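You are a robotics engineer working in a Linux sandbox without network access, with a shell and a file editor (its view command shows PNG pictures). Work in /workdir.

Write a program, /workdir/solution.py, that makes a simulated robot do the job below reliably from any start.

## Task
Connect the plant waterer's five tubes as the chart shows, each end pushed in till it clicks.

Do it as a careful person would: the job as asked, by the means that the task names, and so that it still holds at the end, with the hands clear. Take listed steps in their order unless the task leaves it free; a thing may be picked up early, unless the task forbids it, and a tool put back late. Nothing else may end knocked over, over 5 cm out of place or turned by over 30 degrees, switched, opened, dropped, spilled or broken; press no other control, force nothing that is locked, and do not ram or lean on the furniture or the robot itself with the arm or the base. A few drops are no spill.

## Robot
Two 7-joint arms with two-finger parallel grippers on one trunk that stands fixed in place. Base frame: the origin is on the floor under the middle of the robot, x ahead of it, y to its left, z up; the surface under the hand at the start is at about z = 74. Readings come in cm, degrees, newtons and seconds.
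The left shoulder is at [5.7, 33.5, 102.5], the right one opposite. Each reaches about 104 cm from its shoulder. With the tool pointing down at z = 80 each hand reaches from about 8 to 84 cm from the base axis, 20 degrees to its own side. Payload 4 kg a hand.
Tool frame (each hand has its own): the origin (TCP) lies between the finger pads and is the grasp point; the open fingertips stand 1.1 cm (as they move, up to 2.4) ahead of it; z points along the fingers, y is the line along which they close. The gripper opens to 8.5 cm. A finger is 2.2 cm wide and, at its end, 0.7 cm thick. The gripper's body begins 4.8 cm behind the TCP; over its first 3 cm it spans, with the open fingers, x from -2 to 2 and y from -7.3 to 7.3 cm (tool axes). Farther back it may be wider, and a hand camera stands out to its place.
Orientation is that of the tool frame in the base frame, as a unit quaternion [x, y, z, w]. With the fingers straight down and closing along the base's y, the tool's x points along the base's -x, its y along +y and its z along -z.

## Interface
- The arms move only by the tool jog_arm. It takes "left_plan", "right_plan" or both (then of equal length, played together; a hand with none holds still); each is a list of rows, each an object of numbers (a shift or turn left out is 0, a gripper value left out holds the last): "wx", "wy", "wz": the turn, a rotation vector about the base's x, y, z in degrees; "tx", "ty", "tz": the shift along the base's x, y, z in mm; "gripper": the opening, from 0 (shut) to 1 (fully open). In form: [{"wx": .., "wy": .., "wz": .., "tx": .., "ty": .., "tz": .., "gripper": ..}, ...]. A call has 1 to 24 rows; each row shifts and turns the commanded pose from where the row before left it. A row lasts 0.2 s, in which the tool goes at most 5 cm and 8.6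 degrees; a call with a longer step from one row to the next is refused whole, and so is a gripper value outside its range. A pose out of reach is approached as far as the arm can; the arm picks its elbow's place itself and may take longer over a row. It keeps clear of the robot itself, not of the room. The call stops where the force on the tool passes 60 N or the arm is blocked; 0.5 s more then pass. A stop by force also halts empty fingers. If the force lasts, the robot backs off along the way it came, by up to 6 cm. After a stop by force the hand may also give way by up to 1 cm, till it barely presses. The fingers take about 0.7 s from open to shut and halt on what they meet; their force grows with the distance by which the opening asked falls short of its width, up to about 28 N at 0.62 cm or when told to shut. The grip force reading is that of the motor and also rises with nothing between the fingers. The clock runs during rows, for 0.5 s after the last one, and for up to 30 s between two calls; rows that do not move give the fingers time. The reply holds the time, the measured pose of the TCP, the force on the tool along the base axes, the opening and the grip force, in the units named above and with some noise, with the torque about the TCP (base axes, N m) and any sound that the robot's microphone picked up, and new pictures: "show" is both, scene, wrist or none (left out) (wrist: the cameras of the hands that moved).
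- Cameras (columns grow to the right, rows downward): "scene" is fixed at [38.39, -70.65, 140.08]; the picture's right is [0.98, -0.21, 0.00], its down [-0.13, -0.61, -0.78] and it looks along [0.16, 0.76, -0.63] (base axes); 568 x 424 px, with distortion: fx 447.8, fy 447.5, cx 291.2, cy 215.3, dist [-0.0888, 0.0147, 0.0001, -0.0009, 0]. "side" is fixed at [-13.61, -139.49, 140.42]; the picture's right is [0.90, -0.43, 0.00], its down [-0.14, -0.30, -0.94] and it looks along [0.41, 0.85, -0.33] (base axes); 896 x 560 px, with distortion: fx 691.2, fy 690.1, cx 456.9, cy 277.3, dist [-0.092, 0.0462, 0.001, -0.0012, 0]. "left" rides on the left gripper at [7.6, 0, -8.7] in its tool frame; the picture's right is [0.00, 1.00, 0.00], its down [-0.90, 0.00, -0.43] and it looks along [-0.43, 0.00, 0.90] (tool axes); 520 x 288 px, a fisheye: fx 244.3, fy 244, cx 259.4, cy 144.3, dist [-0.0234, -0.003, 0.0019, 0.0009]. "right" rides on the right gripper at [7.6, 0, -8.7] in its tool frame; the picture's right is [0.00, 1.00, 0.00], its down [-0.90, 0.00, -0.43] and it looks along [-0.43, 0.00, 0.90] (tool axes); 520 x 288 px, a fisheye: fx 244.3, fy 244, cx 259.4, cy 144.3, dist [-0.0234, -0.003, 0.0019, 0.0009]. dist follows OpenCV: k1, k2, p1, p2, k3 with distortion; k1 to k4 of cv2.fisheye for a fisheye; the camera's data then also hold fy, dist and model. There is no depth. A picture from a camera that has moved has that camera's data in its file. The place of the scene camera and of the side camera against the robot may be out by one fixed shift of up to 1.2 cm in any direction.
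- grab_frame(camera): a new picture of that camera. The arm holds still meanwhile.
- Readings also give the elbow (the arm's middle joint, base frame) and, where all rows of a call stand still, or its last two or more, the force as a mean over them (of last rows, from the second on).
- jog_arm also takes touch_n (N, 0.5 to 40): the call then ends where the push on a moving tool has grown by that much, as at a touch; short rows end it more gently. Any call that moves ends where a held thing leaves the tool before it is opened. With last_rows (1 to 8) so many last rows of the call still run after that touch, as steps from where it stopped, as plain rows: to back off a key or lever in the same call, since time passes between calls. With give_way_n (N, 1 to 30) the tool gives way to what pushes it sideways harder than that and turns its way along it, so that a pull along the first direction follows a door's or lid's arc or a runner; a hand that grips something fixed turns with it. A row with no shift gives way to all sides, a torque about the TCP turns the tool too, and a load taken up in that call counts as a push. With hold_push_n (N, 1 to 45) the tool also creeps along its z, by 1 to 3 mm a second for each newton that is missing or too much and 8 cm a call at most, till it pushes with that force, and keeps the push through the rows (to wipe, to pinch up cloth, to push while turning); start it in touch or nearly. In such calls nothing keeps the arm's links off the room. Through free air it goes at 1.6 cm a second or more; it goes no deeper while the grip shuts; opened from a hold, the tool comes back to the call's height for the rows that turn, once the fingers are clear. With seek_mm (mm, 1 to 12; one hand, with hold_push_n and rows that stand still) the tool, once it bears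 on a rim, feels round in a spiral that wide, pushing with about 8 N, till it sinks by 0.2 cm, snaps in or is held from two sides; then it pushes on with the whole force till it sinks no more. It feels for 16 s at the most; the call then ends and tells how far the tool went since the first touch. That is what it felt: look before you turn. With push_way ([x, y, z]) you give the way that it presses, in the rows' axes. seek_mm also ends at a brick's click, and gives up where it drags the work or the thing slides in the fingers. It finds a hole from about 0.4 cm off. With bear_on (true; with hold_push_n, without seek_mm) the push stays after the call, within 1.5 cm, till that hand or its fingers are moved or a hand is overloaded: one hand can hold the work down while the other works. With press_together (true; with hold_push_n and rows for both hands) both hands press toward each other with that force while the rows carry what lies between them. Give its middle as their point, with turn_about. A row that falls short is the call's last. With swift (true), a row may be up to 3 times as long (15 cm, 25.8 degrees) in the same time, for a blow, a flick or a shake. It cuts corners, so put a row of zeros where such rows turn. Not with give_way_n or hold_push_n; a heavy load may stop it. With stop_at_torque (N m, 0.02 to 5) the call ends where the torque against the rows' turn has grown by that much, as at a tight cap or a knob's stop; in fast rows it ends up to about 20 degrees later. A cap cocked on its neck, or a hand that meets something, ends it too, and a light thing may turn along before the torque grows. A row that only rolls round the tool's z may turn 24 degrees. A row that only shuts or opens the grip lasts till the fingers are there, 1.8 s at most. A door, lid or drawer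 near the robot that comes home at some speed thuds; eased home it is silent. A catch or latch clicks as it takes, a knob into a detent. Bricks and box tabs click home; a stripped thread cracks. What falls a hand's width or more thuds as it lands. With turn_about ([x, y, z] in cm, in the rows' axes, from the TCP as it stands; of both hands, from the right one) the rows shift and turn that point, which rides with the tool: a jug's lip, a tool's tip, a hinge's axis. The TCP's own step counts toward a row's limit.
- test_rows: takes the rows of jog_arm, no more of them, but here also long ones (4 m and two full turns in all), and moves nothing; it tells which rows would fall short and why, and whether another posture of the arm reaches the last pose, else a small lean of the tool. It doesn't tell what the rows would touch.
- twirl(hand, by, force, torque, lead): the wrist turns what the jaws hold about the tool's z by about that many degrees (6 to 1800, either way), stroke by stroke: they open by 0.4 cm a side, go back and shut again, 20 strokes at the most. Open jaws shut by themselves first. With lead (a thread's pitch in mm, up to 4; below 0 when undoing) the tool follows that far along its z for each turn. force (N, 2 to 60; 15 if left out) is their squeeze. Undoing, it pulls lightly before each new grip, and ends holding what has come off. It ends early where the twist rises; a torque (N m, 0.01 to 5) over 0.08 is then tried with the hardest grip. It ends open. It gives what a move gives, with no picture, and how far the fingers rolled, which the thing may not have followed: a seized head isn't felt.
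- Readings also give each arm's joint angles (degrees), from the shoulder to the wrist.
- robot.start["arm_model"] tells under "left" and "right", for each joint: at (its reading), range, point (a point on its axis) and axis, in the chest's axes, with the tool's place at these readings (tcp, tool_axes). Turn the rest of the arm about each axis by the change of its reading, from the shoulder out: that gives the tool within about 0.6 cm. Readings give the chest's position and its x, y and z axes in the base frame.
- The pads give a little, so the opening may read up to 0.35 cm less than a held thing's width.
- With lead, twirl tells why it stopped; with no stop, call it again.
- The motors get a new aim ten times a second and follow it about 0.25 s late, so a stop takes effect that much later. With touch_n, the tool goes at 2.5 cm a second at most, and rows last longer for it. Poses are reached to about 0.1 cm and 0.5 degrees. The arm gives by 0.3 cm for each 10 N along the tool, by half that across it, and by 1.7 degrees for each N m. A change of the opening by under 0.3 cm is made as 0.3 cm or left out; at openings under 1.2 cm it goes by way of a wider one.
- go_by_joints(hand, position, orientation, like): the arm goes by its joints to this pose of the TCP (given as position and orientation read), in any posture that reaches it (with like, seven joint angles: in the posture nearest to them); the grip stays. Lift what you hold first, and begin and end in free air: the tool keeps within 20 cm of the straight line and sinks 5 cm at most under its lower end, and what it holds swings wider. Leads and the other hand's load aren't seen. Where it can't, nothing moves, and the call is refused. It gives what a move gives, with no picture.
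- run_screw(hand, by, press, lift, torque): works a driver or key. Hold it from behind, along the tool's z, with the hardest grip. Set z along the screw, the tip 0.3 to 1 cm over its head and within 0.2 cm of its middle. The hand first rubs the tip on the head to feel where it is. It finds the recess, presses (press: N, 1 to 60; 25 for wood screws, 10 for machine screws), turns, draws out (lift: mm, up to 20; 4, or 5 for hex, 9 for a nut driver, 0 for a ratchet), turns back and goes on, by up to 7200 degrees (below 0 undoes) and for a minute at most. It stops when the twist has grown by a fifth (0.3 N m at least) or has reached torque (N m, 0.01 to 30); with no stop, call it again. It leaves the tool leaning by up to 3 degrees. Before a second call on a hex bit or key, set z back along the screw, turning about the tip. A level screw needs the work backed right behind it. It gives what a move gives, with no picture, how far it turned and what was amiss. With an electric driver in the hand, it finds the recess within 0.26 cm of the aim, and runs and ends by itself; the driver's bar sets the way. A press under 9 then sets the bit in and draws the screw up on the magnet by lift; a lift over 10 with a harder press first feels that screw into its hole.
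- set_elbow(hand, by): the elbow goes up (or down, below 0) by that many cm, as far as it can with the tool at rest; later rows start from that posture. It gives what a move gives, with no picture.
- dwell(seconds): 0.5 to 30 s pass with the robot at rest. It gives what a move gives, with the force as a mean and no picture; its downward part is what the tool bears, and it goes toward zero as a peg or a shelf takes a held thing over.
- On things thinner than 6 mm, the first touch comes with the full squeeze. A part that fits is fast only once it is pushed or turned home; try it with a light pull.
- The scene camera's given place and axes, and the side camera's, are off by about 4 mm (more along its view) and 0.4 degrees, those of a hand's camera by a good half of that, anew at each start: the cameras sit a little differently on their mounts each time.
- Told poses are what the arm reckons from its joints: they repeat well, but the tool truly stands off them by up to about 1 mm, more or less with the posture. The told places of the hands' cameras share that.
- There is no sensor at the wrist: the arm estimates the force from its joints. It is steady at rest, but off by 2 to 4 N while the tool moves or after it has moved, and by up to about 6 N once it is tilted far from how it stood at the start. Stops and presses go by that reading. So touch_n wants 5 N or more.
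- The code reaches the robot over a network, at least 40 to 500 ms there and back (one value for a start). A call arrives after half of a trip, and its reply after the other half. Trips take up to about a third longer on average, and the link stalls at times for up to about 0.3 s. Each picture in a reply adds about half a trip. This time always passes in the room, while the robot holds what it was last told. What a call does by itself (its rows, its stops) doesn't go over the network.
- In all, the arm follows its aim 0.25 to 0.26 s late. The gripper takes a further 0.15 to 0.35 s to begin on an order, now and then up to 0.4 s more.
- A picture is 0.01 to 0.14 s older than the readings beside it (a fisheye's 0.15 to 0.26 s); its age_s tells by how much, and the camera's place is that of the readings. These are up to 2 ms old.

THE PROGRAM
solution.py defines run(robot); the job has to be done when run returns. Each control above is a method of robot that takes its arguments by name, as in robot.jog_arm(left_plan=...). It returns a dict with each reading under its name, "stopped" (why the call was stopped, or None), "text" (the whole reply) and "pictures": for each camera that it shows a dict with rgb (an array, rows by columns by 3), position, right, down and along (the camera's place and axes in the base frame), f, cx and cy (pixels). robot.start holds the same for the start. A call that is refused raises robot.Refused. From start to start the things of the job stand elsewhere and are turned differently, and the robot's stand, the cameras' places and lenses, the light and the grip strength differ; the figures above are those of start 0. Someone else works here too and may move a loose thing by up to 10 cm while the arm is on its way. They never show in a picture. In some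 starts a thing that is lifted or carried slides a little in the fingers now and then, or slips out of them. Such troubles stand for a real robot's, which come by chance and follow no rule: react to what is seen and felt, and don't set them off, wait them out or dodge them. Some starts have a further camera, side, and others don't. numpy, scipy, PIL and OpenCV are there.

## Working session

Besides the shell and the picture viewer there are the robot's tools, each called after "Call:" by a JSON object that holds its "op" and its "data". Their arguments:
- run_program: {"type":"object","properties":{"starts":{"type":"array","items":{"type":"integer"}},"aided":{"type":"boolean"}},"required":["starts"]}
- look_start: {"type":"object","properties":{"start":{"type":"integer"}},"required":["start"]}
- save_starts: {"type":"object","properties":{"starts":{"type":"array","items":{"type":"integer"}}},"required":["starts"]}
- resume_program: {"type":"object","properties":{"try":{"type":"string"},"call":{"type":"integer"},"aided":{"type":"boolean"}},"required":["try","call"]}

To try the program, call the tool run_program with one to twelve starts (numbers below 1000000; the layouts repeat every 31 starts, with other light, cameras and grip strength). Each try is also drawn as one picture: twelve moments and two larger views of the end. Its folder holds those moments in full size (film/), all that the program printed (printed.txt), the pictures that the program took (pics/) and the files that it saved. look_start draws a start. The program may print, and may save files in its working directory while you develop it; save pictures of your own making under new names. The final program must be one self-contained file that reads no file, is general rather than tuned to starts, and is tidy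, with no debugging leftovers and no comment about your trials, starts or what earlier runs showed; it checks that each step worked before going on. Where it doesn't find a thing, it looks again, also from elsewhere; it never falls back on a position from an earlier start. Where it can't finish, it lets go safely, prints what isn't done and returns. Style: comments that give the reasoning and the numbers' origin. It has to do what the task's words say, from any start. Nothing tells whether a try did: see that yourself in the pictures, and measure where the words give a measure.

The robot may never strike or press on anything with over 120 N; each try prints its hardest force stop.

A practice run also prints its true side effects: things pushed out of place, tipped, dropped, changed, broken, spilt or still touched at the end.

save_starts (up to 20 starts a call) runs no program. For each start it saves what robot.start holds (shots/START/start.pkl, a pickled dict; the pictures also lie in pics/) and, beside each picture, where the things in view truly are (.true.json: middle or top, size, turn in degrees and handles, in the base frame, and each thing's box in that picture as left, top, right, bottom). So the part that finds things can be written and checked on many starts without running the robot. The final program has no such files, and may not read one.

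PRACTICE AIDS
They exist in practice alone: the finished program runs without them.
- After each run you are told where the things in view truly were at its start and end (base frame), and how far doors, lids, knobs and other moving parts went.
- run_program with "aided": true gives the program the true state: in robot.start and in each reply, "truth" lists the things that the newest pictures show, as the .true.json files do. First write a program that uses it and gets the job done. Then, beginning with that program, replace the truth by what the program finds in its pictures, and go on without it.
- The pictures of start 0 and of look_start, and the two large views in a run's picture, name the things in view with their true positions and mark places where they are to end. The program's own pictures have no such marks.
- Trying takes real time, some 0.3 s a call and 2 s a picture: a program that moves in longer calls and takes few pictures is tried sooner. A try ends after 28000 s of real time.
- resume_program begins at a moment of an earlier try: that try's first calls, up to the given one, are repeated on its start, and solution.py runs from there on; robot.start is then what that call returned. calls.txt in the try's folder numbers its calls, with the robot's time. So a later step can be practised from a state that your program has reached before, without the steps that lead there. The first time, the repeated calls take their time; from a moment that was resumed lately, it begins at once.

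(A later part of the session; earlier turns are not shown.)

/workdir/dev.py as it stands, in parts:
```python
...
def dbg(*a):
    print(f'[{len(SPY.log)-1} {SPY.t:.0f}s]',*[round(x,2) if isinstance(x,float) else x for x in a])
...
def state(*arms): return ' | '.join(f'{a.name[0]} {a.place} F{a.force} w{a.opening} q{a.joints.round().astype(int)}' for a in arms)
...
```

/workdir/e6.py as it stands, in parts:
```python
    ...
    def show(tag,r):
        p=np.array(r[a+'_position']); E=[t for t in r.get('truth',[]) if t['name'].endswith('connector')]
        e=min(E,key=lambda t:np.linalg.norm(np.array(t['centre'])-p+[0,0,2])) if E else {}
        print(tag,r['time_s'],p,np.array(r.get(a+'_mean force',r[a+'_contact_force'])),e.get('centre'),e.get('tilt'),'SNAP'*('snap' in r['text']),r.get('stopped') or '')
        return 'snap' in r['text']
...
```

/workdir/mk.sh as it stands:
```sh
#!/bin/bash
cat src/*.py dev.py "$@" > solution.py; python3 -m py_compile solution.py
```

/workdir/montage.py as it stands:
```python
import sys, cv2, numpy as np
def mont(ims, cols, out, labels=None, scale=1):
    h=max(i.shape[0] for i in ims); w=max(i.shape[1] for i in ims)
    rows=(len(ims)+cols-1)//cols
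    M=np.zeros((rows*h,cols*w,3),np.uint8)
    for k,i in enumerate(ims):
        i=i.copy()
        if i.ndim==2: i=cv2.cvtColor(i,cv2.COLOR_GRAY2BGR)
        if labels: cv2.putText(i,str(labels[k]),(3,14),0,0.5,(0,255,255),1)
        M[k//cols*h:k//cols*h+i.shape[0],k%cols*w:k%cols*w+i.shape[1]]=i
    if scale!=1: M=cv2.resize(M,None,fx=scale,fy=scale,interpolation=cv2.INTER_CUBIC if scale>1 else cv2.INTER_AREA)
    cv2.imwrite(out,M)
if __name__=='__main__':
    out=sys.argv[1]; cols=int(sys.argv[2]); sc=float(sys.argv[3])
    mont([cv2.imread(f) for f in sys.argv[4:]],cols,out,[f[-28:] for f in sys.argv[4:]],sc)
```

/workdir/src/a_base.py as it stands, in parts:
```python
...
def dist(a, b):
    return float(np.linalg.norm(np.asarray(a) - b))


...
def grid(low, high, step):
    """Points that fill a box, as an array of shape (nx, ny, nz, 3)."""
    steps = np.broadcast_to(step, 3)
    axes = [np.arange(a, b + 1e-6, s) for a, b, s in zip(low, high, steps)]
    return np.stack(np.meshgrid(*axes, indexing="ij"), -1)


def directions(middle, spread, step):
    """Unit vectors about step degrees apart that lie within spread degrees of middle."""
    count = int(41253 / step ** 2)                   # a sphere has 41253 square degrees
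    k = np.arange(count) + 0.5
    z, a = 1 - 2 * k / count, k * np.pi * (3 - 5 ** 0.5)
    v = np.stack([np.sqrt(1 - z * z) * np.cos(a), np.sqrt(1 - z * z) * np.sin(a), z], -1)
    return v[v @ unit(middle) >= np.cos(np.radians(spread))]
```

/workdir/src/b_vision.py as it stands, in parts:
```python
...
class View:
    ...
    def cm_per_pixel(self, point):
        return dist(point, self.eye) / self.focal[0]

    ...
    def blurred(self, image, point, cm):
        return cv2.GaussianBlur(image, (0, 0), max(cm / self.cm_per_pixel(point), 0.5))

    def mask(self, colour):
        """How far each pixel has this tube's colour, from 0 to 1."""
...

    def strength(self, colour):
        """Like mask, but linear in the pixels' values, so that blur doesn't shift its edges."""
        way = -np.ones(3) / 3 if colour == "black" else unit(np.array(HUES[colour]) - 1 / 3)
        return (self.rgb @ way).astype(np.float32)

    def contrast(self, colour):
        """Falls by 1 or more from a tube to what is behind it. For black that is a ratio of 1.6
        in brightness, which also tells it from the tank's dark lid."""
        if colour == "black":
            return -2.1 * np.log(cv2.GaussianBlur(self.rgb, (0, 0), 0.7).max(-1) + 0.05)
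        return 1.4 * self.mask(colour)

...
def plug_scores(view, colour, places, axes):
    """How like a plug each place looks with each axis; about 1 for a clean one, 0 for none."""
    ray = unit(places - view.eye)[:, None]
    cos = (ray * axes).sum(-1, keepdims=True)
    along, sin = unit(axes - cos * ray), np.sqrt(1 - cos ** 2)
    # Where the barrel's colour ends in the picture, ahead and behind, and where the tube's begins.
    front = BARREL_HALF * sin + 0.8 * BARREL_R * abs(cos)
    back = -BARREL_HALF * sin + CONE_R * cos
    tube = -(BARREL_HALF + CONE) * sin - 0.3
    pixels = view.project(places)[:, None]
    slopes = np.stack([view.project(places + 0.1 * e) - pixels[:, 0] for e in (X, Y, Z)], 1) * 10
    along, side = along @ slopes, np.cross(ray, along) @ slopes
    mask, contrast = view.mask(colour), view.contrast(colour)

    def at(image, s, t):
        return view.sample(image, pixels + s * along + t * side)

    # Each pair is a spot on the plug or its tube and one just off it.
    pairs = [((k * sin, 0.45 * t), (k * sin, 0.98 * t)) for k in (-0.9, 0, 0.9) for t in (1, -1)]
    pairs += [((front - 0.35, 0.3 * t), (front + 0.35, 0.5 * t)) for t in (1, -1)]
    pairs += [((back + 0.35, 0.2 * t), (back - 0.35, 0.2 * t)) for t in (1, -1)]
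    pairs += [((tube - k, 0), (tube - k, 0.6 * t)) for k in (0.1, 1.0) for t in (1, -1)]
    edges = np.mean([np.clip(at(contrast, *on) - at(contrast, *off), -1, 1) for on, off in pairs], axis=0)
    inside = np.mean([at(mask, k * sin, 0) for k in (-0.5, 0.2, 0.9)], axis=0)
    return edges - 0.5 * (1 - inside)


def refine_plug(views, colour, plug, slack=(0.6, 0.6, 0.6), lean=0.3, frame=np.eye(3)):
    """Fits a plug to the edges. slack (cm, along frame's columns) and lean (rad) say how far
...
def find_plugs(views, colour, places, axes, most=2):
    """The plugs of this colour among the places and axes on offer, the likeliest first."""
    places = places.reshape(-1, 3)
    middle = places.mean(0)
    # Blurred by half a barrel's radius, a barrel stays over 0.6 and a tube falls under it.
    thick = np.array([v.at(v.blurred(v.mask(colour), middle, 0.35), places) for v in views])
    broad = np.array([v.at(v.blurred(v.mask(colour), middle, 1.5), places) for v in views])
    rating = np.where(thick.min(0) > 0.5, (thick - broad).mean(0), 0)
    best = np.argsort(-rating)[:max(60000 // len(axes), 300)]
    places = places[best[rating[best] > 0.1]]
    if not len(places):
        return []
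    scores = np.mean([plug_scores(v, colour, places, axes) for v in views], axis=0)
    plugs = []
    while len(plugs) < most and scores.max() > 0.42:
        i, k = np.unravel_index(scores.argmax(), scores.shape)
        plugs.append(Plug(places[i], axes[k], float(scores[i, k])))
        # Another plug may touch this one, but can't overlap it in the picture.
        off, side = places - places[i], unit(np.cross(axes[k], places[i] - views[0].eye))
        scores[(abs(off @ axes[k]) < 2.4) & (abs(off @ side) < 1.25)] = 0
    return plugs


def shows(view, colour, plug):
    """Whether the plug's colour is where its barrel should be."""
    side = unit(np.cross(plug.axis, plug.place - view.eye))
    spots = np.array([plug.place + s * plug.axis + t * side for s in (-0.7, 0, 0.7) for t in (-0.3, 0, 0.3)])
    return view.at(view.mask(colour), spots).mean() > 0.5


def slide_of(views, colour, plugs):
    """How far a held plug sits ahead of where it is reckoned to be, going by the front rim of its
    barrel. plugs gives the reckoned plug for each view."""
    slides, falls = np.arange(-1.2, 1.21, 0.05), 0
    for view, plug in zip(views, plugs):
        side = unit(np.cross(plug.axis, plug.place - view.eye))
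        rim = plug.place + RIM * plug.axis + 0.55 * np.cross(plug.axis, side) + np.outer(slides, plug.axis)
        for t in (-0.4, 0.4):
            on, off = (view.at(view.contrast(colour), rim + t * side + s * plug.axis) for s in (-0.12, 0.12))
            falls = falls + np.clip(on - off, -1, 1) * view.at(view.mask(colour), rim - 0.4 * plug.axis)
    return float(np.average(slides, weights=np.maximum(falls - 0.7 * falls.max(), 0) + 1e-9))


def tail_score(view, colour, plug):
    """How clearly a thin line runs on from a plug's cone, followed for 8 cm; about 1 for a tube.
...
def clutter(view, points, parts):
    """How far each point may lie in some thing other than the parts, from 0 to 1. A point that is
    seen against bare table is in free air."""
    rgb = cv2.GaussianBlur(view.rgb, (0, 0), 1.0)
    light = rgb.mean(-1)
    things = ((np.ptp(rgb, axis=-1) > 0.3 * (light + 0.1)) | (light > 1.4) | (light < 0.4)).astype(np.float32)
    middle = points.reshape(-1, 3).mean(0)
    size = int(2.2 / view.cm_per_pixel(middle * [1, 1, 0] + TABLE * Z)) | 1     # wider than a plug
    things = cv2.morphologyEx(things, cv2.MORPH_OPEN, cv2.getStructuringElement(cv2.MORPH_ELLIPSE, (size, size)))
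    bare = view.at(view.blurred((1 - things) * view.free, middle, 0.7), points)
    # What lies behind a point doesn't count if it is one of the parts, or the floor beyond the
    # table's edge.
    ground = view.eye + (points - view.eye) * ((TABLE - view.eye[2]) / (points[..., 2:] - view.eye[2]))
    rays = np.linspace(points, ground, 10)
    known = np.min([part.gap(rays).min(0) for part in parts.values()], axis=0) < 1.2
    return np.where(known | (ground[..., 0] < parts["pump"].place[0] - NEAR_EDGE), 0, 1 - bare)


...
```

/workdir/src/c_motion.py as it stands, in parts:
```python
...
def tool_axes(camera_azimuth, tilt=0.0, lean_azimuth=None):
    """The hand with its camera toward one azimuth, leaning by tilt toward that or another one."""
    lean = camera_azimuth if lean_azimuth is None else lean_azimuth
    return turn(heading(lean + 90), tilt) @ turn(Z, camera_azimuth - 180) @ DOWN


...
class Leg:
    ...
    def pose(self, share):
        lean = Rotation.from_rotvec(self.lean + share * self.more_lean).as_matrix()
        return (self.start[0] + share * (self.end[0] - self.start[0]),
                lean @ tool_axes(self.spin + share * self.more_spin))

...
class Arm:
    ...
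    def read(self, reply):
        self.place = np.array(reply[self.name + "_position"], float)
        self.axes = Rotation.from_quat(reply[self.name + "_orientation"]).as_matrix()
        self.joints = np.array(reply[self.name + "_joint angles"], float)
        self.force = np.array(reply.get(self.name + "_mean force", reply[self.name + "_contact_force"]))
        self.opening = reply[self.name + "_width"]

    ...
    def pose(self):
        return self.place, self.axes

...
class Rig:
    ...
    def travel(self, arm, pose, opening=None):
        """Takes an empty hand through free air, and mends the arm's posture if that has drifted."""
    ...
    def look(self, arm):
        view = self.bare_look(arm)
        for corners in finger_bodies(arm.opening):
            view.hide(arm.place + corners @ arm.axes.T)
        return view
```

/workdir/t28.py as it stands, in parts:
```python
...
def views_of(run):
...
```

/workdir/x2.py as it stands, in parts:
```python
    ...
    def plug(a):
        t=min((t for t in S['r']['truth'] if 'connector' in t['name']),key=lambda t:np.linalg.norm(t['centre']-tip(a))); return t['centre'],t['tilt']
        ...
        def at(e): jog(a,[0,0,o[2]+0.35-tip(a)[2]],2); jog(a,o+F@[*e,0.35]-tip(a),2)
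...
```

```bash
cd /workdir && cat load.py | head -60 && python3 - <<'E'
import re
s=open('src/b_vision.py').read()
old=s[s.index("    best = np.argsort(-rating)[:max(60000"):s.index("    scores = np.mean([plug_scores(v, colour, places, axes)")]
new='''    places, rating, best = places[rating > 0.1], rating[rating > 0.1], []
    # Only the best places are scored, blob by blob, so that a large dark thing can't hog them all.
    while rating.any() and len(best) < 30:
        blob = np.flatnonzero((np.linalg.norm(places - places[rating.argmax()], axis=1) < 1.0) & (rating > 0))
        best.append(places[blob[np.argsort(-rating[blob])[:50]]])
        rating[blob] = 0
    if not best:
        return []
    places = np.concatenate(best)
'''
s=s.replace(old,new)
open('src/b_vision.py','w').write(s)
E
cat > t41.py <<'E'
# pick-up pairs: plugs found against the truth
from t28 import *
import glob,time,os
for run in sorted(os.listdir('runs')):
    if not run.startswith(tuple(sys.argv[1:])): continue
    log,txt,V=views_of(run)
    for m in re.finditer(r'\[(\d+) \d+s\] grasps (.*)',txt):
        j=int(m.group(1)); vs=[V[i]() for i in sorted(V) if i<=j][-2:]
        after=txt[m.end():]; col=re.search(r'DONE (\w+)|^(\w+) tube:',after,re.M)
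        if not col: continue
        col=col.group(1) or col.group(2)
        mid=(vs[0].pose[0]+vs[1].pose[0])/2; c=np.r_[mid[:2],LYING]
        T=[np.array(t['centre']) for t in vs[0].truth+vs[1].truth if t['name']==col+' tube connector']
        axes=directions(Z,180,11); axes=axes[abs(np.arcsin(axes[:,2]))<0.45]
        t0=time.time(); P=find_plugs(vs,col,grid(np.maximum(c-[7,7,1.5],[0,-99,LYING-0.4]),c+[7,7,1.6],0.2),axes,3); t0=time.time()-t0
        o=[]
        for p in P:
            r=refine_plug(vs,col,p); o.append(f'(s{p.score:.2f} t{max(tail_score(v,col,p) for v in vs):.2f} f{r.score:.2f} e{min([dist(r.place,t) for t in T]+[99]):.1f})')
        print(run[4:],j,col,*o,f'{t0:.1f}s')
E
python3 t41.py 017
```

```text
import glob,pickle,time
exec(''.join(open(f).read() for f in sorted(glob.glob('/workdir/src/*.py'))))
from montage import mont
def show(v,scale=1):
    return cv2.resize(np.clip(v.rgb[...,::-1]*125,0,255).astype(np.uint8),None,fx=scale,fy=scale,interpolation=cv2.INTER_CUBIC)
def crop(v,centre,pts=None,half=3.0,size=220):
    c=v.project(centre); h=half/v.cm_per_pixel(centre); k=size/(2*h)
    M=np.array([[k,0,size/2-k*c[0]],[0,k,size/2-k*c[1]]])
    im=cv2.warpAffine(show(v),M,(size,size),flags=cv2.INTER_CUBIC)
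    if pts is not None:
        for p in v.project(pts): cv2.circle(im,tuple(int(x) for x in np.round((M[:,:2]@p+M[:,2]))),1,(255,0,255),-1)
    return im
start100 19 red (s0.94 t0.89 f0.97 e0.3) (s0.93 t0.90 f0.95 e0.2) (s0.65 t1.00 f0.59 e3.4) 0.3s
start100 34 red (s0.93 t0.87 f0.97 e0.3) (s0.93 t0.87 f0.97 e0.3) (s0.68 t0.85 f0.56 e4.0) 0.2s
start100 53 red (s0.92 t0.95 f0.91 e0.3) (s0.85 t0.95 f0.86 e0.3) (s0.65 t0.85 f0.44 e3.7) 0.2s
start100 70 red (s0.93 t0.96 f0.89 e0.3) (s0.84 t0.93 f0.88 e0.3) (s0.69 t0.88 f0.50 e3.6) 0.2s
start100 87 red (s0.92 t0.96 f0.91 e0.3) (s0.85 t0.94 f0.88 e0.3) (s0.70 t0.91 f0.52 e3.4) 0.2s
start100 102 red (s0.93 t0.95 f0.88 e0.3) (s0.85 t0.93 f0.88 e0.2) (s0.68 t0.91 f0.48 e3.5) 0.2s
start100 119 red (s0.93 t0.95 f0.91 e0.3) (s0.85 t0.93 f0.86 e0.3) (s0.67 t0.79 f0.39 e4.1) 0.2s
start100 136 red (s0.93 t0.95 f0.91 e0.3) (s0.85 t0.93 f0.86 e0.3) (s0.68 t0.79 f0.41 e4.0) 0.2s
start100 151 red (s0.93 t0.96 f0.91 e0.3) (s0.85 t0.94 f0.88 e0.3) (s0.67 t0.84 f0.47 e4.0) 0.2s
start100 168 red (s0.93 t0.95 f0.91 e0.4) (s0.85 t0.93 f0.86 e0.3) (s0.66 t1.00 f0.61 e3.5) 0.2s
start100 183 yellow (s1.00 t1.00 f1.00 e0.3) (s1.00 t1.00 f1.00 e0.3) (s0.52 t0.85 f0.47 e4.6) 0.2s
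start100 254 green (s1.00 t1.00 f1.00 e0.4) (s1.00 t1.00 f1.00 e0.3) (s0.43 t0.73 f0.41 e5.7) 0.2s
start100 325 blue (s1.00 t1.00 f1.00 e0.4) (s1.00 t1.00 f1.00 e0.3) (s0.48 t0.41 f0.38 e7.5) 0.2s
start100 399 black (s1.00 t1.00 f1.00 e0.3) (s1.00 t1.00 f1.00 e0.4) (s0.60 t0.22 f0.53 e3.6) 0.2s
start101 21 red (s1.00 t1.00 f1.00 e0.3) (s1.00 t1.00 f1.00 e0.3) (s0.45 t0.85 f0.50 e3.6) 0.2s
start101 93 yellow (s1.00 t1.00 f1.00 e0.3) (s1.00 t1.00 f1.00 e0.3) (s0.54 t0.66 f0.41 e5.7) 0.2s
start101 165 green (s1.00 t1.00 f1.00 e0.4) (s1.00 t1.00 f1.00 e0.4) (s0.43 t0.91 f0.53 e3.7) 0.1s
start101 236 blue (s1.00 t1.00 f1.00 e0.3) (s1.00 t1.00 f1.00 e0.4) 0.1s
start101 310 black (s0.71 t1.00 f1.00 e0.5) (s0.53 t0.21 f0.66 e7.7) (s0.46 t0.28 f0.70 e6.7) 0.1s
start101 320 black (s0.85 t1.00 f1.00 e0.4) (s0.66 t1.00 f1.00 e0.4) (s0.54 t0.26 f0.59 e7.0) 0.1s
start101 332 black (s0.49 t0.26 f0.62 e6.4) (s0.43 t0.38 f0.47 e8.1) 0.1s
start101 342 black (s0.87 t1.00 f1.00 e0.4) (s0.85 t1.00 f1.00 e0.4) (s0.53 t0.28 f0.53 e6.8) 0.2s
start101 352 black (s0.71 t1.00 f1.00 e0.3) (s0.50 t0.25 f0.78 e6.6) 0.1s
start101 362 black (s0.73 t1.00 f1.00 e0.4) (s0.56 t1.00 f1.00 e0.4) (s0.53 t0.22 f0.61 e7.0) 0.1s
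start101 372 black (s0.83 t1.00 f1.00 e0.4) (s0.72 t1.00 f1.00 e0.4) (s0.55 t0.24 f0.66 e6.5) 0.1s
start101 383 black (s0.81 t1.00 f1.00 e0.5) (s0.69 t1.00 f1.00 e0.4) (s0.50 t0.26 f0.59 e6.4) 0.1s
start101 395 black (s0.68 t1.00 f1.00 e0.4) (s0.52 t0.24 f0.64 e6.9) 0.1s
start101 407 black (s0.48 t0.22 f0.66 e7.3) 0.1s
start102 19 red (s1.00 t1.00 f1.00 e0.3) (s1.00 t1.00 f1.00 e0.3) (s0.45 t0.87 f0.48 e3.6) 0.2s
start102 89 yellow (s1.00 t1.00 f1.00 e0.3) (s1.00 t1.00 f1.00 e0.3) (s0.54 t0.86 f0.48 e4.5) 0.2s
start102 160 green (s1.00 t1.00 f1.00 e0.2) (s1.00 t1.00 f1.00 e0.4) (s0.42 t0.78 f0.42 e4.6) 0.1s
start102 232 blue (s1.00 t1.00 f1.00 e0.3) (s0.86 t0.89 f0.81 e0.3) (s0.49 t0.69 f0.42 e5.5) 0.2s
start102 306 black (s1.00 t1.00 f1.00 e0.4) (s1.00 t1.00 f1.00 e0.3) (s0.49 t0.91 f0.48 e3.7) 0.1s
start103 19 red (s1.00 t1.00 f1.00 e0.4) (s1.00 t1.00 f1.00 e0.4) (s0.46 t0.73 f0.42 e5.3) 0.2s
start103 90 yellow (s1.00 t1.00 f1.00 e0.4) (s1.00 t1.00 f1.00 e0.5) (s0.57 t0.79 f0.42 e5.9) 0.2s
start103 162 green (s1.00 t1.00 f1.00 e0.3) (s1.00 t1.00 f1.00 e0.3) (s0.47 t0.85 f0.48 e3.4) 0.1s
start103 233 blue (s1.00 t1.00 f1.00 e0.2) (s1.00 t0.96 f1.00 e0.3) (s0.59 t0.79 f0.50 e4.3) 0.2s
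start103 306 black (s0.99 t1.00 f1.00 e0.2) (s0.98 t1.00 f1.00 e0.2) 0.1s
start107 18 red (s1.00 t1.00 f1.00 e0.3) (s1.00 t1.00 f1.00 e0.2) (s0.45 t0.47 f0.41 e6.8) 0.2s
start107 89 yellow (s1.00 t0.63 f1.00 e0.3) (s1.00 t1.00 f1.00 e0.2) (s0.53 t0.91 f0.52 e3.5) 0.2s
start107 161 green (s1.00 t1.00 f1.00 e0.4) (s1.00 t1.00 f1.00 e0.3) 0.1s
start107 232 blue (s1.00 t1.00 f1.00 e0.3) (s1.00 t1.00 f1.00 e0.3) (s0.49 t0.26 f0.42 e5.7) 0.1s
start107 304 black (s0.90 t1.00 f1.00 e0.3) (s0.90 t1.00 f1.00 e0.3) 0.2s
start112 19 red (s1.00 t0.89 f1.00 e0.3) (s1.00 t1.00 f1.00 e0.2) (s0.56 t0.57 f0.55 e7.9) 0.1s
start112 94 black (s0.72 t0.91 f0.52 e24.9) (s0.66 t0.95 f0.44 e21.6) (s0.65 t0.60 f0.45 e27.3) 0.2s
start112 108 black (s0.71 t0.93 f0.52 e25.0) (s0.66 t0.86 f0.70 e20.2) (s0.62 t0.49 f0.45 e27.3) 0.2s
start112 122 black (s0.68 t1.00 f0.50 e24.0) (s0.68 t0.97 f0.67 e20.6) (s0.65 t0.73 f0.50 e26.5) 0.3s
start112 143 black (s0.71 t0.87 f0.50 e24.8) (s0.67 t0.99 f0.56 e21.5) (s0.60 t0.79 f0.50 e27.2) 0.2s
start112 156 black (s0.67 t0.85 f0.53 e32.8) (s0.56 t0.75 f0.41 e27.3) (s0.48 t0.65 f0.36 e29.5) 0.2s
start112 174 blue (s1.00 t1.00 f1.00 e0.3) (s1.00 t1.00 f1.00 e0.3) (s0.65 t0.68 f0.44 e9.0) 0.2s
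start112 253 green (s1.00 t1.00 f1.00 e0.2) (s1.00 t1.00 f1.00 e0.2) 0.1s
start112 327 black (s0.71 t0.74 f0.55 e19.6) (s0.59 t0.63 f0.50 e22.1) (s0.55 t0.53 f0.52 e25.3) 0.2s
start112 341 black (s0.70 t0.78 f0.52 e20.0) (s0.63 t0.53 f0.72 e17.4) (s0.49 t0.73 f0.47 e22.6) 0.3s
start112 355 black (s0.69 t0.62 f0.58 e19.6) (s0.58 t0.49 f0.50 e23.6) (s0.45 t0.49 f0.66 e16.9) 0.2s
start112 369 black (s0.72 t0.97 f0.53 e21.1) (s0.59 t0.45 f0.45 e24.5) (s0.49 t0.23 f0.44 e16.8) 0.2s
start112 382 black (s0.54 t0.27 f0.62 e30.2) (s0.53 t0.69 f0.53 e24.1) (s0.44 t0.43 f0.52 e27.0) 0.3s
start118 19 red (s0.93 t0.90 f0.97 e0.4) (s0.93 t0.87 f0.94 e0.3) (s0.67 t0.98 f0.67 e3.4) 0.2s
start118 36 red (s0.93 t0.90 f0.97 e0.3) (s0.92 t0.92 f0.92 e0.4) (s0.68 t0.90 f0.58 e3.7) 0.2s
start118 53 red (s0.94 t0.90 f0.97 e0.5) (s0.91 t0.90 f0.92 e0.3) (s0.69 t0.89 f0.62 e3.2) 0.2s
start118 70 yellow (s1.00 t1.00 f1.00 e0.4) (s1.00 t0.95 f1.00 e0.3) (s0.58 t0.29 f0.41 e5.7) 0.1s
start118 142 red (s0.94 t0.95 f0.89 e0.3) (s0.90 t0.95 f0.89 e0.3) (s0.65 t1.00 f0.61 e3.5) 0.2s
start118 161 red (s0.93 t0.95 f0.88 e0.3) (s0.89 t0.94 f0.89 e0.3) (s0.67 t1.00 f0.66 e3.5) 0.2s
start118 178 red (s0.93 t0.95 f0.89 e0.3) (s0.90 t0.94 f0.88 e0.3) (s0.65 t1.00 f0.61 e3.5) 0.2s
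start118 197 red (s0.93 t0.96 f0.91 e0.4) (s0.90 t0.97 f0.89 e0.3) (s0.66 t0.90 f0.59 e3.1) 0.2s
start118 215 red (s0.92 t0.94 f0.91 e0.3) (s0.91 t0.93 f0.88 e0.3) (s0.65 t0.91 f0.58 e3.1) 0.2s
start118 232 red (s0.94 t0.95 f0.94 e0.3) (s0.92 t0.93 f0.88 e0.4) (s0.68 t0.91 f0.59 e3.2) 0.2s
start118 251 red (s0.94 t0.94 f0.94 e0.3) (s0.92 t0.96 f0.88 e0.4) (s0.66 t0.91 f0.59 e3.2) 0.2s
start118 270 blue (s1.00 t1.00 f1.00 e0.1) (s1.00 t1.00 f1.00 e0.2) (s0.45 t0.29 f0.42 e5.9) 0.1s
start118 341 green (s1.00 t1.00 f1.00 e0.3) (s1.00 t1.00 f1.00 e0.3) (s0.53 t0.91 f0.50 e3.4) 0.1s
start118 413 black (s0.87 t1.00 f1.00 e0.2) (s0.81 t1.00 f1.00 e0.2) (s0.49 t0.25 f0.69 e4.6) 0.3s
start121 18 red (s1.00 t0.89 f1.00 e0.3) (s1.00 t0.91 f1.00 e0.3) (s0.63 t0.85 f0.50 e4.9) 0.2s
start121 58 red (s0.96 t0.87 f0.98 e0.2) (s0.96 t0.87 f0.97 e0.2) (s0.62 t1.00 f0.50 e4.0) 0.2s
start121 130 yellow (s1.00 t1.00 f1.00 e0.3) (s1.00 t1.00 f1.00 e0.3) (s0.54 t0.41 f0.41 e7.7) 0.2s
start121 201 green (s1.00 t1.00 f1.00 e0.3) (s1.00 t1.00 f1.00 e0.3) 0.1s
start121 272 blue (s1.00 t1.00 f1.00 e0.2) (s1.00 t1.00 f1.00 e0.3) 0.1s
start121 346 black (s0.98 t1.00 f1.00 e0.3) (s0.98 t1.00 f1.00 e0.3) (s0.58 t0.24 f0.53 e3.5) 0.2s
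start94 23 red (s1.00 t1.00 f1.00 e0.3) (s1.00 t1.00 f1.00 e0.4) (s0.49 t0.91 f0.55 e3.6) 0.2s
start94 93 yellow (s1.00 t1.00 f1.00 e0.3) (s1.00 t1.00 f1.00 e0.3) (s0.46 t0.91 f0.48 e3.6) 0.2s
start94 164 blue (s1.00 t1.00 f1.00 e0.3) (s1.00 t1.00 f1.00 e0.3) (s0.48 t0.65 f0.38 e5.8) 0.2s
start94 235 green (s1.00 t1.00 f1.00 e0.3) (s1.00 t1.00 f1.00 e0.3) (s0.44 t0.72 f0.41 e6.4) 0.2s
start94 307 black (s0.99 t1.00 f1.00 e0.3) (s0.95 t1.00 f1.00 e0.3) (s0.58 t0.26 f0.48 e3.4) 0.1s
start96 20 red (s1.00 t1.00 f1.00 e0.3) (s1.00 t1.00 f1.00 e0.3) 0.1s
start96 90 yellow (s1.00 t1.00 f1.00 e0.2) (s1.00 t1.00 f1.00 e0.3) (s0.51 t0.85 f0.50 e3.5) 0.2s
start96 161 green (s1.00 t1.00 f1.00 e0.3) (s1.00 t1.00 f1.00 e0.3) 0.1s
start96 323 black (s1.00 t0.97 f1.00 e0.4) (s0.99 t0.94 f1.00 e0.3) (s0.50 t0.46 f0.47 e6.1) 0.2s
start96 376 black (s1.00 t0.95 f1.00 e0.2) (s0.99 t0.95 f1.00 e0.2) (s0.76 t0.85 f0.42 e4.8) 0.2s
start96 446 blue (s0.87 t1.00 f0.98 e0.3) (s0.86 t1.00 f1.00 e0.3) (s0.45 t0.91 f0.48 e3.6) 0.2s
start96 461 blue (s0.87 t1.00 f0.98 e0.4) (s0.86 t1.00 f0.95 e0.4) (s0.45 t0.91 f0.48 e3.6) 0.2s
start96 477 blue (s0.86 t1.00 f1.00 e0.4) (s0.86 t1.00 f0.98 e0.4) (s0.46 t0.85 f0.53 e3.6) 0.2s
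start96 493 blue (s0.87 t1.00 f1.00 e0.4) (s0.86 t1.00 f1.00 e0.3) (s0.45 t0.66 f0.41 e5.9) 0.2s
start96 511 blue (s0.86 t1.00 f0.98 e0.3) (s0.86 t1.00 f1.00 e0.4) (s0.43 t1.00 f0.50 e3.6) 0.2s
start96 528 blue (s0.87 t1.00 f0.98 e0.3) (s0.86 t1.00 f1.00 e0.3) (s0.47 t0.91 f0.48 e4.7) 0.2s
start96 546 blue (s0.86 t1.00 f0.98 e0.4) (s0.86 t1.00 f1.00 e0.4) (s0.43 t1.00 f0.50 e3.6) 0.2s
start96 563 blue (s0.86 t1.00 f0.98 e0.4) (s0.86 t1.00 f0.98 e0.4) (s0.50 t0.91 f0.50 e3.6) 0.2s
start96 581 blue (s0.88 t1.00 f0.98 e0.3) (s0.87 t1.00 f0.98 e0.4) (s0.46 t0.91 f0.48 e3.7) 0.2s
start96 598 blue (s0.88 t1.00 f0.98 e0.3) (s0.86 t1.00 f1.00 e0.4) (s0.44 t0.87 f0.53 e3.6) 0.2s
start97 19 red (s1.00 t1.00 f1.00 e0.3) (s1.00 t1.00 f1.00 e0.2) 0.1s
start97 89 yellow (s1.00 t0.87 f1.00 e0.3) (s1.00 t0.86 f1.00 e0.2) (s0.60 t0.66 f0.47 e5.6) 0.2s
start97 161 green (s1.00 t1.00 f1.00 e0.2) (s1.00 t1.00 f1.00 e0.2) 0.1s
start97 232 blue (s1.00 t0.95 f1.00 e0.2) (s1.00 t1.00 f1.00 e0.2) (s0.51 t0.42 f0.42 e6.7) 0.2s
start97 305 black (s0.95 t1.00 f1.00 e0.2) (s0.91 t1.00 f1.00 e0.2) (s0.50 t0.20 f0.53 e3.3) 0.2s
start98 19 red (s1.00 t1.00 f1.00 e0.2) (s1.00 t1.00 f1.00 e0.2) (s0.48 t0.23 f0.41 e5.8) 0.2s
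start98 163 red 0.1s
start98 197 yellow (s1.00 t1.00 f1.00 e0.2) (s1.00 t1.00 f1.00 e0.2) (s0.53 t0.73 f0.41 e4.8) 0.2s
start98 268 blue (s1.00 t1.00 f1.00 e0.3) (s1.00 t1.00 f1.00 e0.3) (s0.48 t0.66 f0.39 e6.3) 0.2s
start98 339 green (s1.00 t1.00 f1.00 e0.3) (s1.00 t1.00 f1.00 e0.2) (s0.44 t0.85 f0.50 e3.6) 0.2s
start98 354 green (s1.00 t1.00 f1.00 e0.3) (s1.00 t1.00 f1.00 e0.3) (s0.44 t0.91 f0.48 e3.6) 0.2s
start98 371 green (s1.00 t1.00 f1.00 e0.3) (s1.00 t1.00 f1.00 e0.3) (s0.45 t0.79 f0.41 e6.2) 0.2s
start98 386 green (s1.00 t1.00 f1.00 e0.3) (s1.00 t1.00 f1.00 e0.3) (s0.48 t0.91 f0.48 e3.6) 0.2s
start98 401 green (s1.00 t1.00 f1.00 e0.2) (s1.00 t1.00 f1.00 e0.2) (s0.45 t0.91 f0.41 e4.3) 0.2s
start98 418 green (s1.00 t1.00 f1.00 e0.3) (s1.00 t1.00 f1.00 e0.3) (s0.47 t0.85 f0.48 e4.7) 0.2s
start98 435 green (s1.00 t1.00 f1.00 e0.3) (s1.00 t1.00 f1.00 e0.3) (s0.44 t0.82 f0.38 e4.8) 0.1s
start98 453 black (s0.92 t1.00 f1.00 e0.3) (s0.92 t1.00 f0.94 e0.2) (s0.50 t0.38 f0.58 e3.4) 0.2s
start98 524 green (s1.00 t1.00 f1.00 e0.2) (s1.00 t1.00 f1.00 e0.2) (s0.45 t0.79 f0.41 e6.2) 0.1s
```

```bash
cd /workdir && cat > t42.py <<'E'
from t28 import *
log,txt,V=views_of('017_start101'); col='black'; ims=[]
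for j in (310,332):
    vs=[V[i]() for i in sorted(V) if i<=j][-2:]
    T=[np.array(t['centre']) for t in vs[0].truth if t['name']==col+' tube connector']
    for c in T:
        P=grid(c-[1,1,0.4],c+[1,1,1.6],0.2).reshape(-1,3)
        thick=np.array([v.at(v.blurred(v.mask(col),c,0.35),P) for v in vs]); broad=np.array([v.at(v.blurred(v.mask(col),c,1.5),P) for v in vs])
        S=np.mean([plug_scores(v,col,P,LEVEL) for v in vs],0).max(1); i=S.argmax(); r=(thick-broad).mean(0)
        print(c,'best',P[i],S[i],'thick',thick[:,i],broad[:,i],'rank',(r>r[i]).sum(),'top',P[r.argmax()],r.max(),S[r.argmax()],thick.min(0).max())
    for v in vs:
        ims.append(show(v)); ims.append(cv2.cvtColor((v.mask(col)*255).astype(np.uint8),cv2.COLOR_GRAY2BGR))
mont(ims,2,'tmp/a.png',['']*8,1)
E
python3 t42.py
```

```text
[45.2 21.6 74.7] best [44.8 21.2 74.7] 0.7642698 thick [0.58 0.5 ] [0.15 0.11] rank 25 top [44.8 21.2 74.3] 0.41465694 0.7206738 0.5035683
[44.7 17.3 74.7] best [44.3 17.3 74.7] 0.767739 thick [0.66 0.49] [0.15 0.12] rank 7 top [44.3 17.3 74.3] 0.4474089 0.7093938 0.50518525
[45.2 21.6 74.7] best [44.8 21.2 74.7] 0.73267573 thick [0.55 0.49] [0.14 0.11] rank 41 top [44.8 21.6 74.3] 0.40628564 0.5883165 0.5014352
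[44.7 17.3 74.7] best [44.3 17.3 74.7] 0.74345124 thick [0.66 0.45] [0.15 0.11] rank 8 top [44.3 17.3 74.5] 0.43114555 0.7379894 0.4518744
```

View /workdir/tmp/a.png

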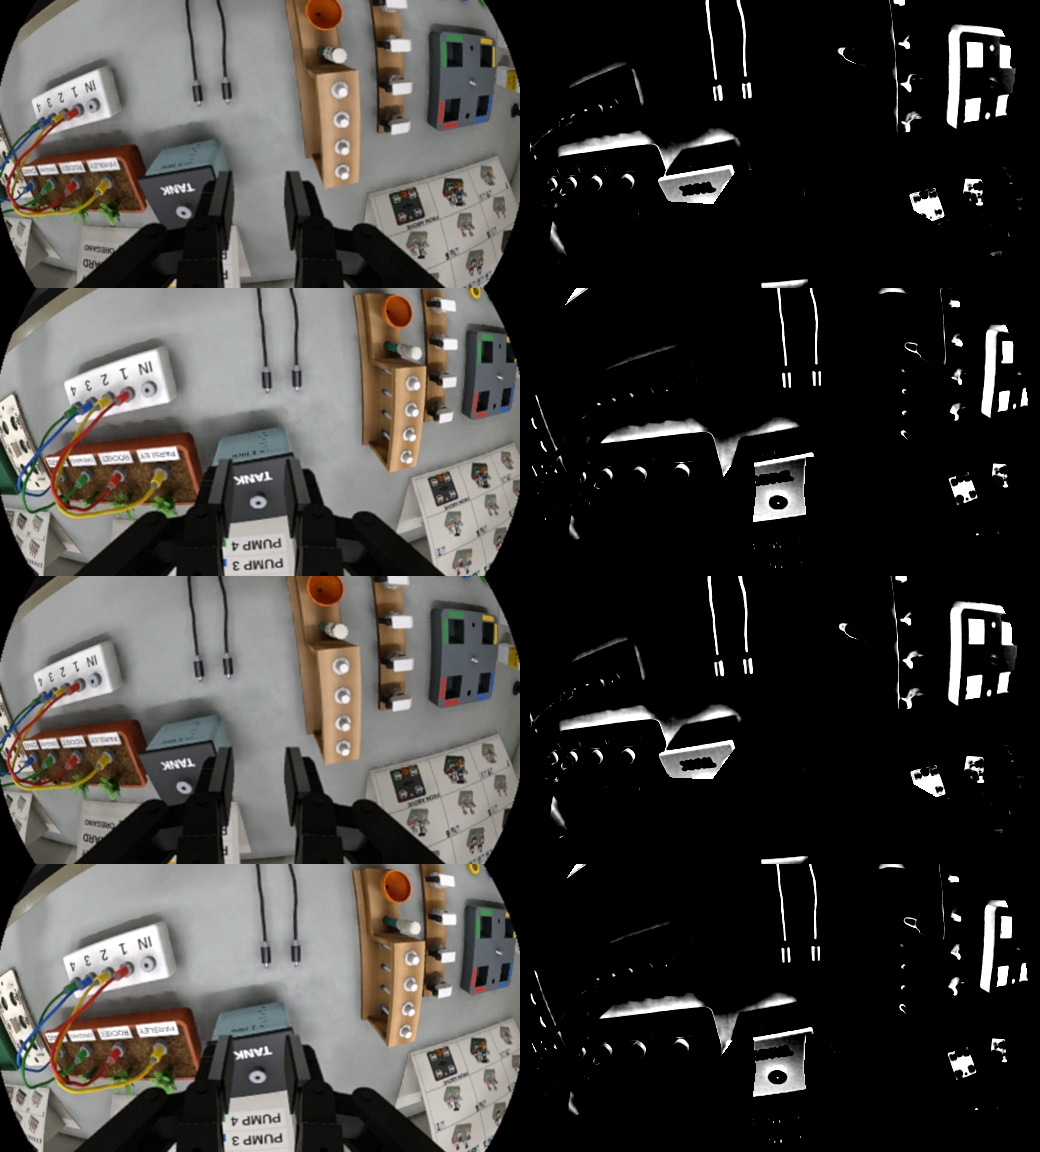

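```bash
cd /workdir && python3 - <<'E'
s=open('src/b_vision.py').read()
s=s.replace('''    def strength(self, colour):''','''    def disc(self, point, cm):
        size = int(cm / self.cm_per_pixel(point)) | 1
        return cv2.getStructuringElement(cv2.MORPH_ELLIPSE, (size, size))

    def solid(self, colour, point):
        """The mask with glints filled in; on a barrel they are stripes up to 0.6 cm wide."""
        return cv2.morphologyEx(self.mask(colour), cv2.MORPH_CLOSE, self.disc(point, 0.8))

    def strength(self, colour):''')
s=s.replace("    mask, contrast = view.mask(colour), view.contrast(colour)\n\n    def at(image, s, t):","    mask, contrast = view.solid(colour, places.mean(0)), view.contrast(colour)\n\n    def at(image, s, t):")
s=s.replace('''    thick = np.array([v.at(v.blurred(v.mask(colour), middle, 0.35), places) for v in views])
    broad = np.array([v.at(v.blurred(v.mask(colour), middle, 1.5), places) for v in views])
''','''    thick, broad = (np.array([v.at(v.blurred(v.solid(colour, middle), middle, cm), places) for v in views])
                    for cm in (0.35, 1.5))
''')
s=s.replace("    return view.at(view.mask(colour), spots).mean() > 0.5","    return view.at(view.solid(colour, plug.place), spots).mean() > 0.5")
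s=s.replace('''        for t in (-0.4, 0.4):
            on, off''','''        barrel = view.at(view.solid(colour, plug.place), rim - 0.4 * plug.axis)
        for t in (-0.4, 0.4):
            on, off''').replace("np.clip(on - off, -1, 1) * view.at(view.mask(colour), rim - 0.4 * plug.axis)","np.clip(on - off, -1, 1) * barrel")
s=s.replace('''    size = int(2.2 / view.cm_per_pixel(middle * [1, 1, 0] + TABLE * Z)) | 1     # wider than a plug
    things = cv2.morphologyEx(things, cv2.MORPH_OPEN, cv2.getStructuringElement(cv2.MORPH_ELLIPSE, (size, size)))
''','''    things = cv2.morphologyEx(things, cv2.MORPH_OPEN, view.disc(np.r_[middle[:2], TABLE], 2.2))     # wider than a plug
''')
open('src/b_vision.py','w').write(s)
E
python3 t41.py 017 015 > tmp/t41.txt; grep black tmp/t41.txt; python3 - <<'E'
import re,numpy as np
A=np.array([[float(x) for x in m] for m in re.findall(r'\(s(\S+) t(\S+) f(\S+) e(\S+)\)',open('/workdir/tmp/t41.txt').read())])
T=A[A[:,3]<1]; F=A[(A[:,3]>=1)]
print(len(T),T.min(0)); print(F[(F[:,0]>0.55)&(F[:,1]>0.6)&(F[:,2]>0.62)])
E
```

```text
start100 399 black (s1.00 t1.00 f1.00 e0.4) (s1.00 t1.00 f1.00 e0.3) (s0.60 t0.22 f0.53 e3.6) 0.2s
start101 310 black (s1.00 t1.00 f1.00 e0.5) (s1.00 t1.00 f1.00 e0.4) (s0.53 t0.21 f0.66 e7.7) 0.2s
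start101 320 black (s1.00 t1.00 f1.00 e0.4) (s1.00 t1.00 f1.00 e0.4) (s0.54 t0.26 f0.59 e7.0) 0.2s
start101 332 black (s1.00 t1.00 f1.00 e0.3) (s1.00 t1.00 f1.00 e0.4) (s0.49 t0.26 f0.62 e6.4) 0.2s
start101 342 black (s1.00 t1.00 f1.00 e0.4) (s1.00 t1.00 f1.00 e0.4) (s0.53 t0.28 f0.53 e6.8) 0.2s
start101 352 black (s1.00 t1.00 f1.00 e0.3) (s1.00 t1.00 f1.00 e0.4) (s0.50 t0.25 f0.78 e6.6) 0.2s
start101 362 black (s1.00 t1.00 f1.00 e0.4) (s0.99 t1.00 f1.00 e0.4) (s0.53 t0.22 f0.61 e7.0) 0.2s
start101 372 black (s1.00 t1.00 f1.00 e0.4) (s1.00 t1.00 f1.00 e0.4) (s0.55 t0.24 f0.66 e6.5) 0.2s
start101 383 black (s1.00 t1.00 f1.00 e0.4) (s1.00 t1.00 f1.00 e0.5) (s0.50 t0.26 f0.59 e6.4) 0.2s
start101 395 black (s1.00 t1.00 f1.00 e0.4) (s1.00 t1.00 f1.00 e0.4) (s0.52 t0.24 f0.64 e6.9) 0.2s
start101 407 black (s1.00 t1.00 f1.00 e0.3) (s0.99 t1.00 f1.00 e0.4) (s0.48 t0.22 f0.66 e7.3) 0.1s
start102 306 black (s1.00 t1.00 f1.00 e0.3) (s1.00 t1.00 f1.00 e0.4) (s0.49 t0.91 f0.48 e3.7) 0.1s
start103 306 black (s1.00 t1.00 f1.00 e0.2) (s1.00 t1.00 f1.00 e0.2) (s0.44 t0.36 f0.41 e7.7) 0.1s
start107 304 black (s1.00 t1.00 f1.00 e0.3) (s1.00 t1.00 f1.00 e0.3) 0.1s
start112 94 black (s0.73 t0.85 f0.53 e24.9) (s0.67 t0.95 f0.39 e21.8) (s0.64 t0.52 f0.48 e27.7) 0.2s
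start112 108 black (s0.72 t0.93 f0.52 e25.0) (s0.67 t0.65 f0.42 e27.2) (s0.65 t0.85 f0.62 e20.6) 0.3s
start112 122 black (s0.69 t1.00 f0.48 e23.9) (s0.68 t0.97 f0.67 e20.6) (s0.65 t0.73 f0.50 e26.5) 0.3s
start112 143 black (s0.71 t0.90 f0.45 e25.2) (s0.67 t0.99 f0.56 e21.5) (s0.61 t0.53 f0.47 e27.9) 0.3s
start112 156 black (s0.62 t0.89 f0.52 e32.8) (s0.58 t0.75 f0.41 e27.3) (s0.55 t0.63 f0.38 e29.5) 0.3s
start112 327 black (s0.71 t0.74 f0.55 e19.6) (s0.60 t0.66 f0.47 e22.8) (s0.58 t0.52 f0.52 e25.3) 0.3s
start112 341 black (s0.71 t0.78 f0.52 e20.0) (s0.63 t0.53 f0.72 e17.4) (s0.51 t0.45 f0.52 e24.8) 0.3s
start112 355 black (s0.69 t0.62 f0.58 e19.6) (s0.59 t0.49 f0.50 e23.6) (s0.45 t0.49 f0.66 e16.9) 0.3s
start112 369 black (s0.72 t0.97 f0.53 e21.1) (s0.58 t0.36 f0.44 e23.8) (s0.49 t0.23 f0.44 e16.8) 0.3s
start112 382 black (s0.64 t0.64 f0.52 e30.0) (s0.55 t0.71 f0.55 e24.1) (s0.50 t0.47 f0.53 e26.8) 0.3s
start118 413 black (s1.00 t1.00 f1.00 e0.2) (s0.99 t1.00 f1.00 e0.2) (s0.49 t0.25 f0.69 e4.6) 0.3s
start121 346 black (s1.00 t1.00 f1.00 e0.3) (s1.00 t1.00 f1.00 e0.3) (s0.58 t0.24 f0.53 e3.5) 0.2s
start94 307 black (s1.00 t1.00 f1.00 e0.3) (s1.00 t1.00 f1.00 e0.3) (s0.58 t0.26 f0.48 e3.4) 0.2s
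start96 323 black (s1.00 t0.95 f1.00 e0.4) (s1.00 t0.96 f1.00 e0.3) (s0.50 t0.46 f0.47 e6.1) 0.2s
start96 376 black (s1.00 t0.95 f1.00 e0.2) (s1.00 t0.95 f1.00 e0.2) (s0.76 t0.85 f0.42 e4.8) 0.2s
start97 305 black (s1.00 t1.00 f1.00 e0.2) (s1.00 t1.00 f1.00 e0.2) (s0.50 t0.20 f0.53 e3.3) 0.2s
start98 453 black (s1.00 t1.00 f1.00 e0.3) (s0.99 t1.00 f0.94 e0.2) (s0.50 t0.38 f0.58 e3.4) 0.2s
206 [0.85 0.63 0.81 0.1 ]
[[ 0.68  0.97  0.67 20.6 ]
 [ 0.72  0.98  0.67  3.4 ]
 [ 0.67  1.    0.66  3.5 ]]
```

```bash
cd /workdir && cat > x4.py <<'E'
def _ca(s):
    pump=s.parts['pump'].place*[1,1,0]
    for x,y,tilt,w in ((-8,22,-20,8.5),(-8,22,-20,2.8),(0,12,-20,8.5)):
        for arm in s.arms:
            axes=tool_axes(180,tilt)
            s.travel(arm,(pump+[x,(y+6*(y<20))*arm.side,119]-axes@CAMERA,axes),w); s.look(arm); dbg(state(arm))
    return []
Job.connect_all=_ca
E
./mk.sh x4.py
```

```text
(no output)
```

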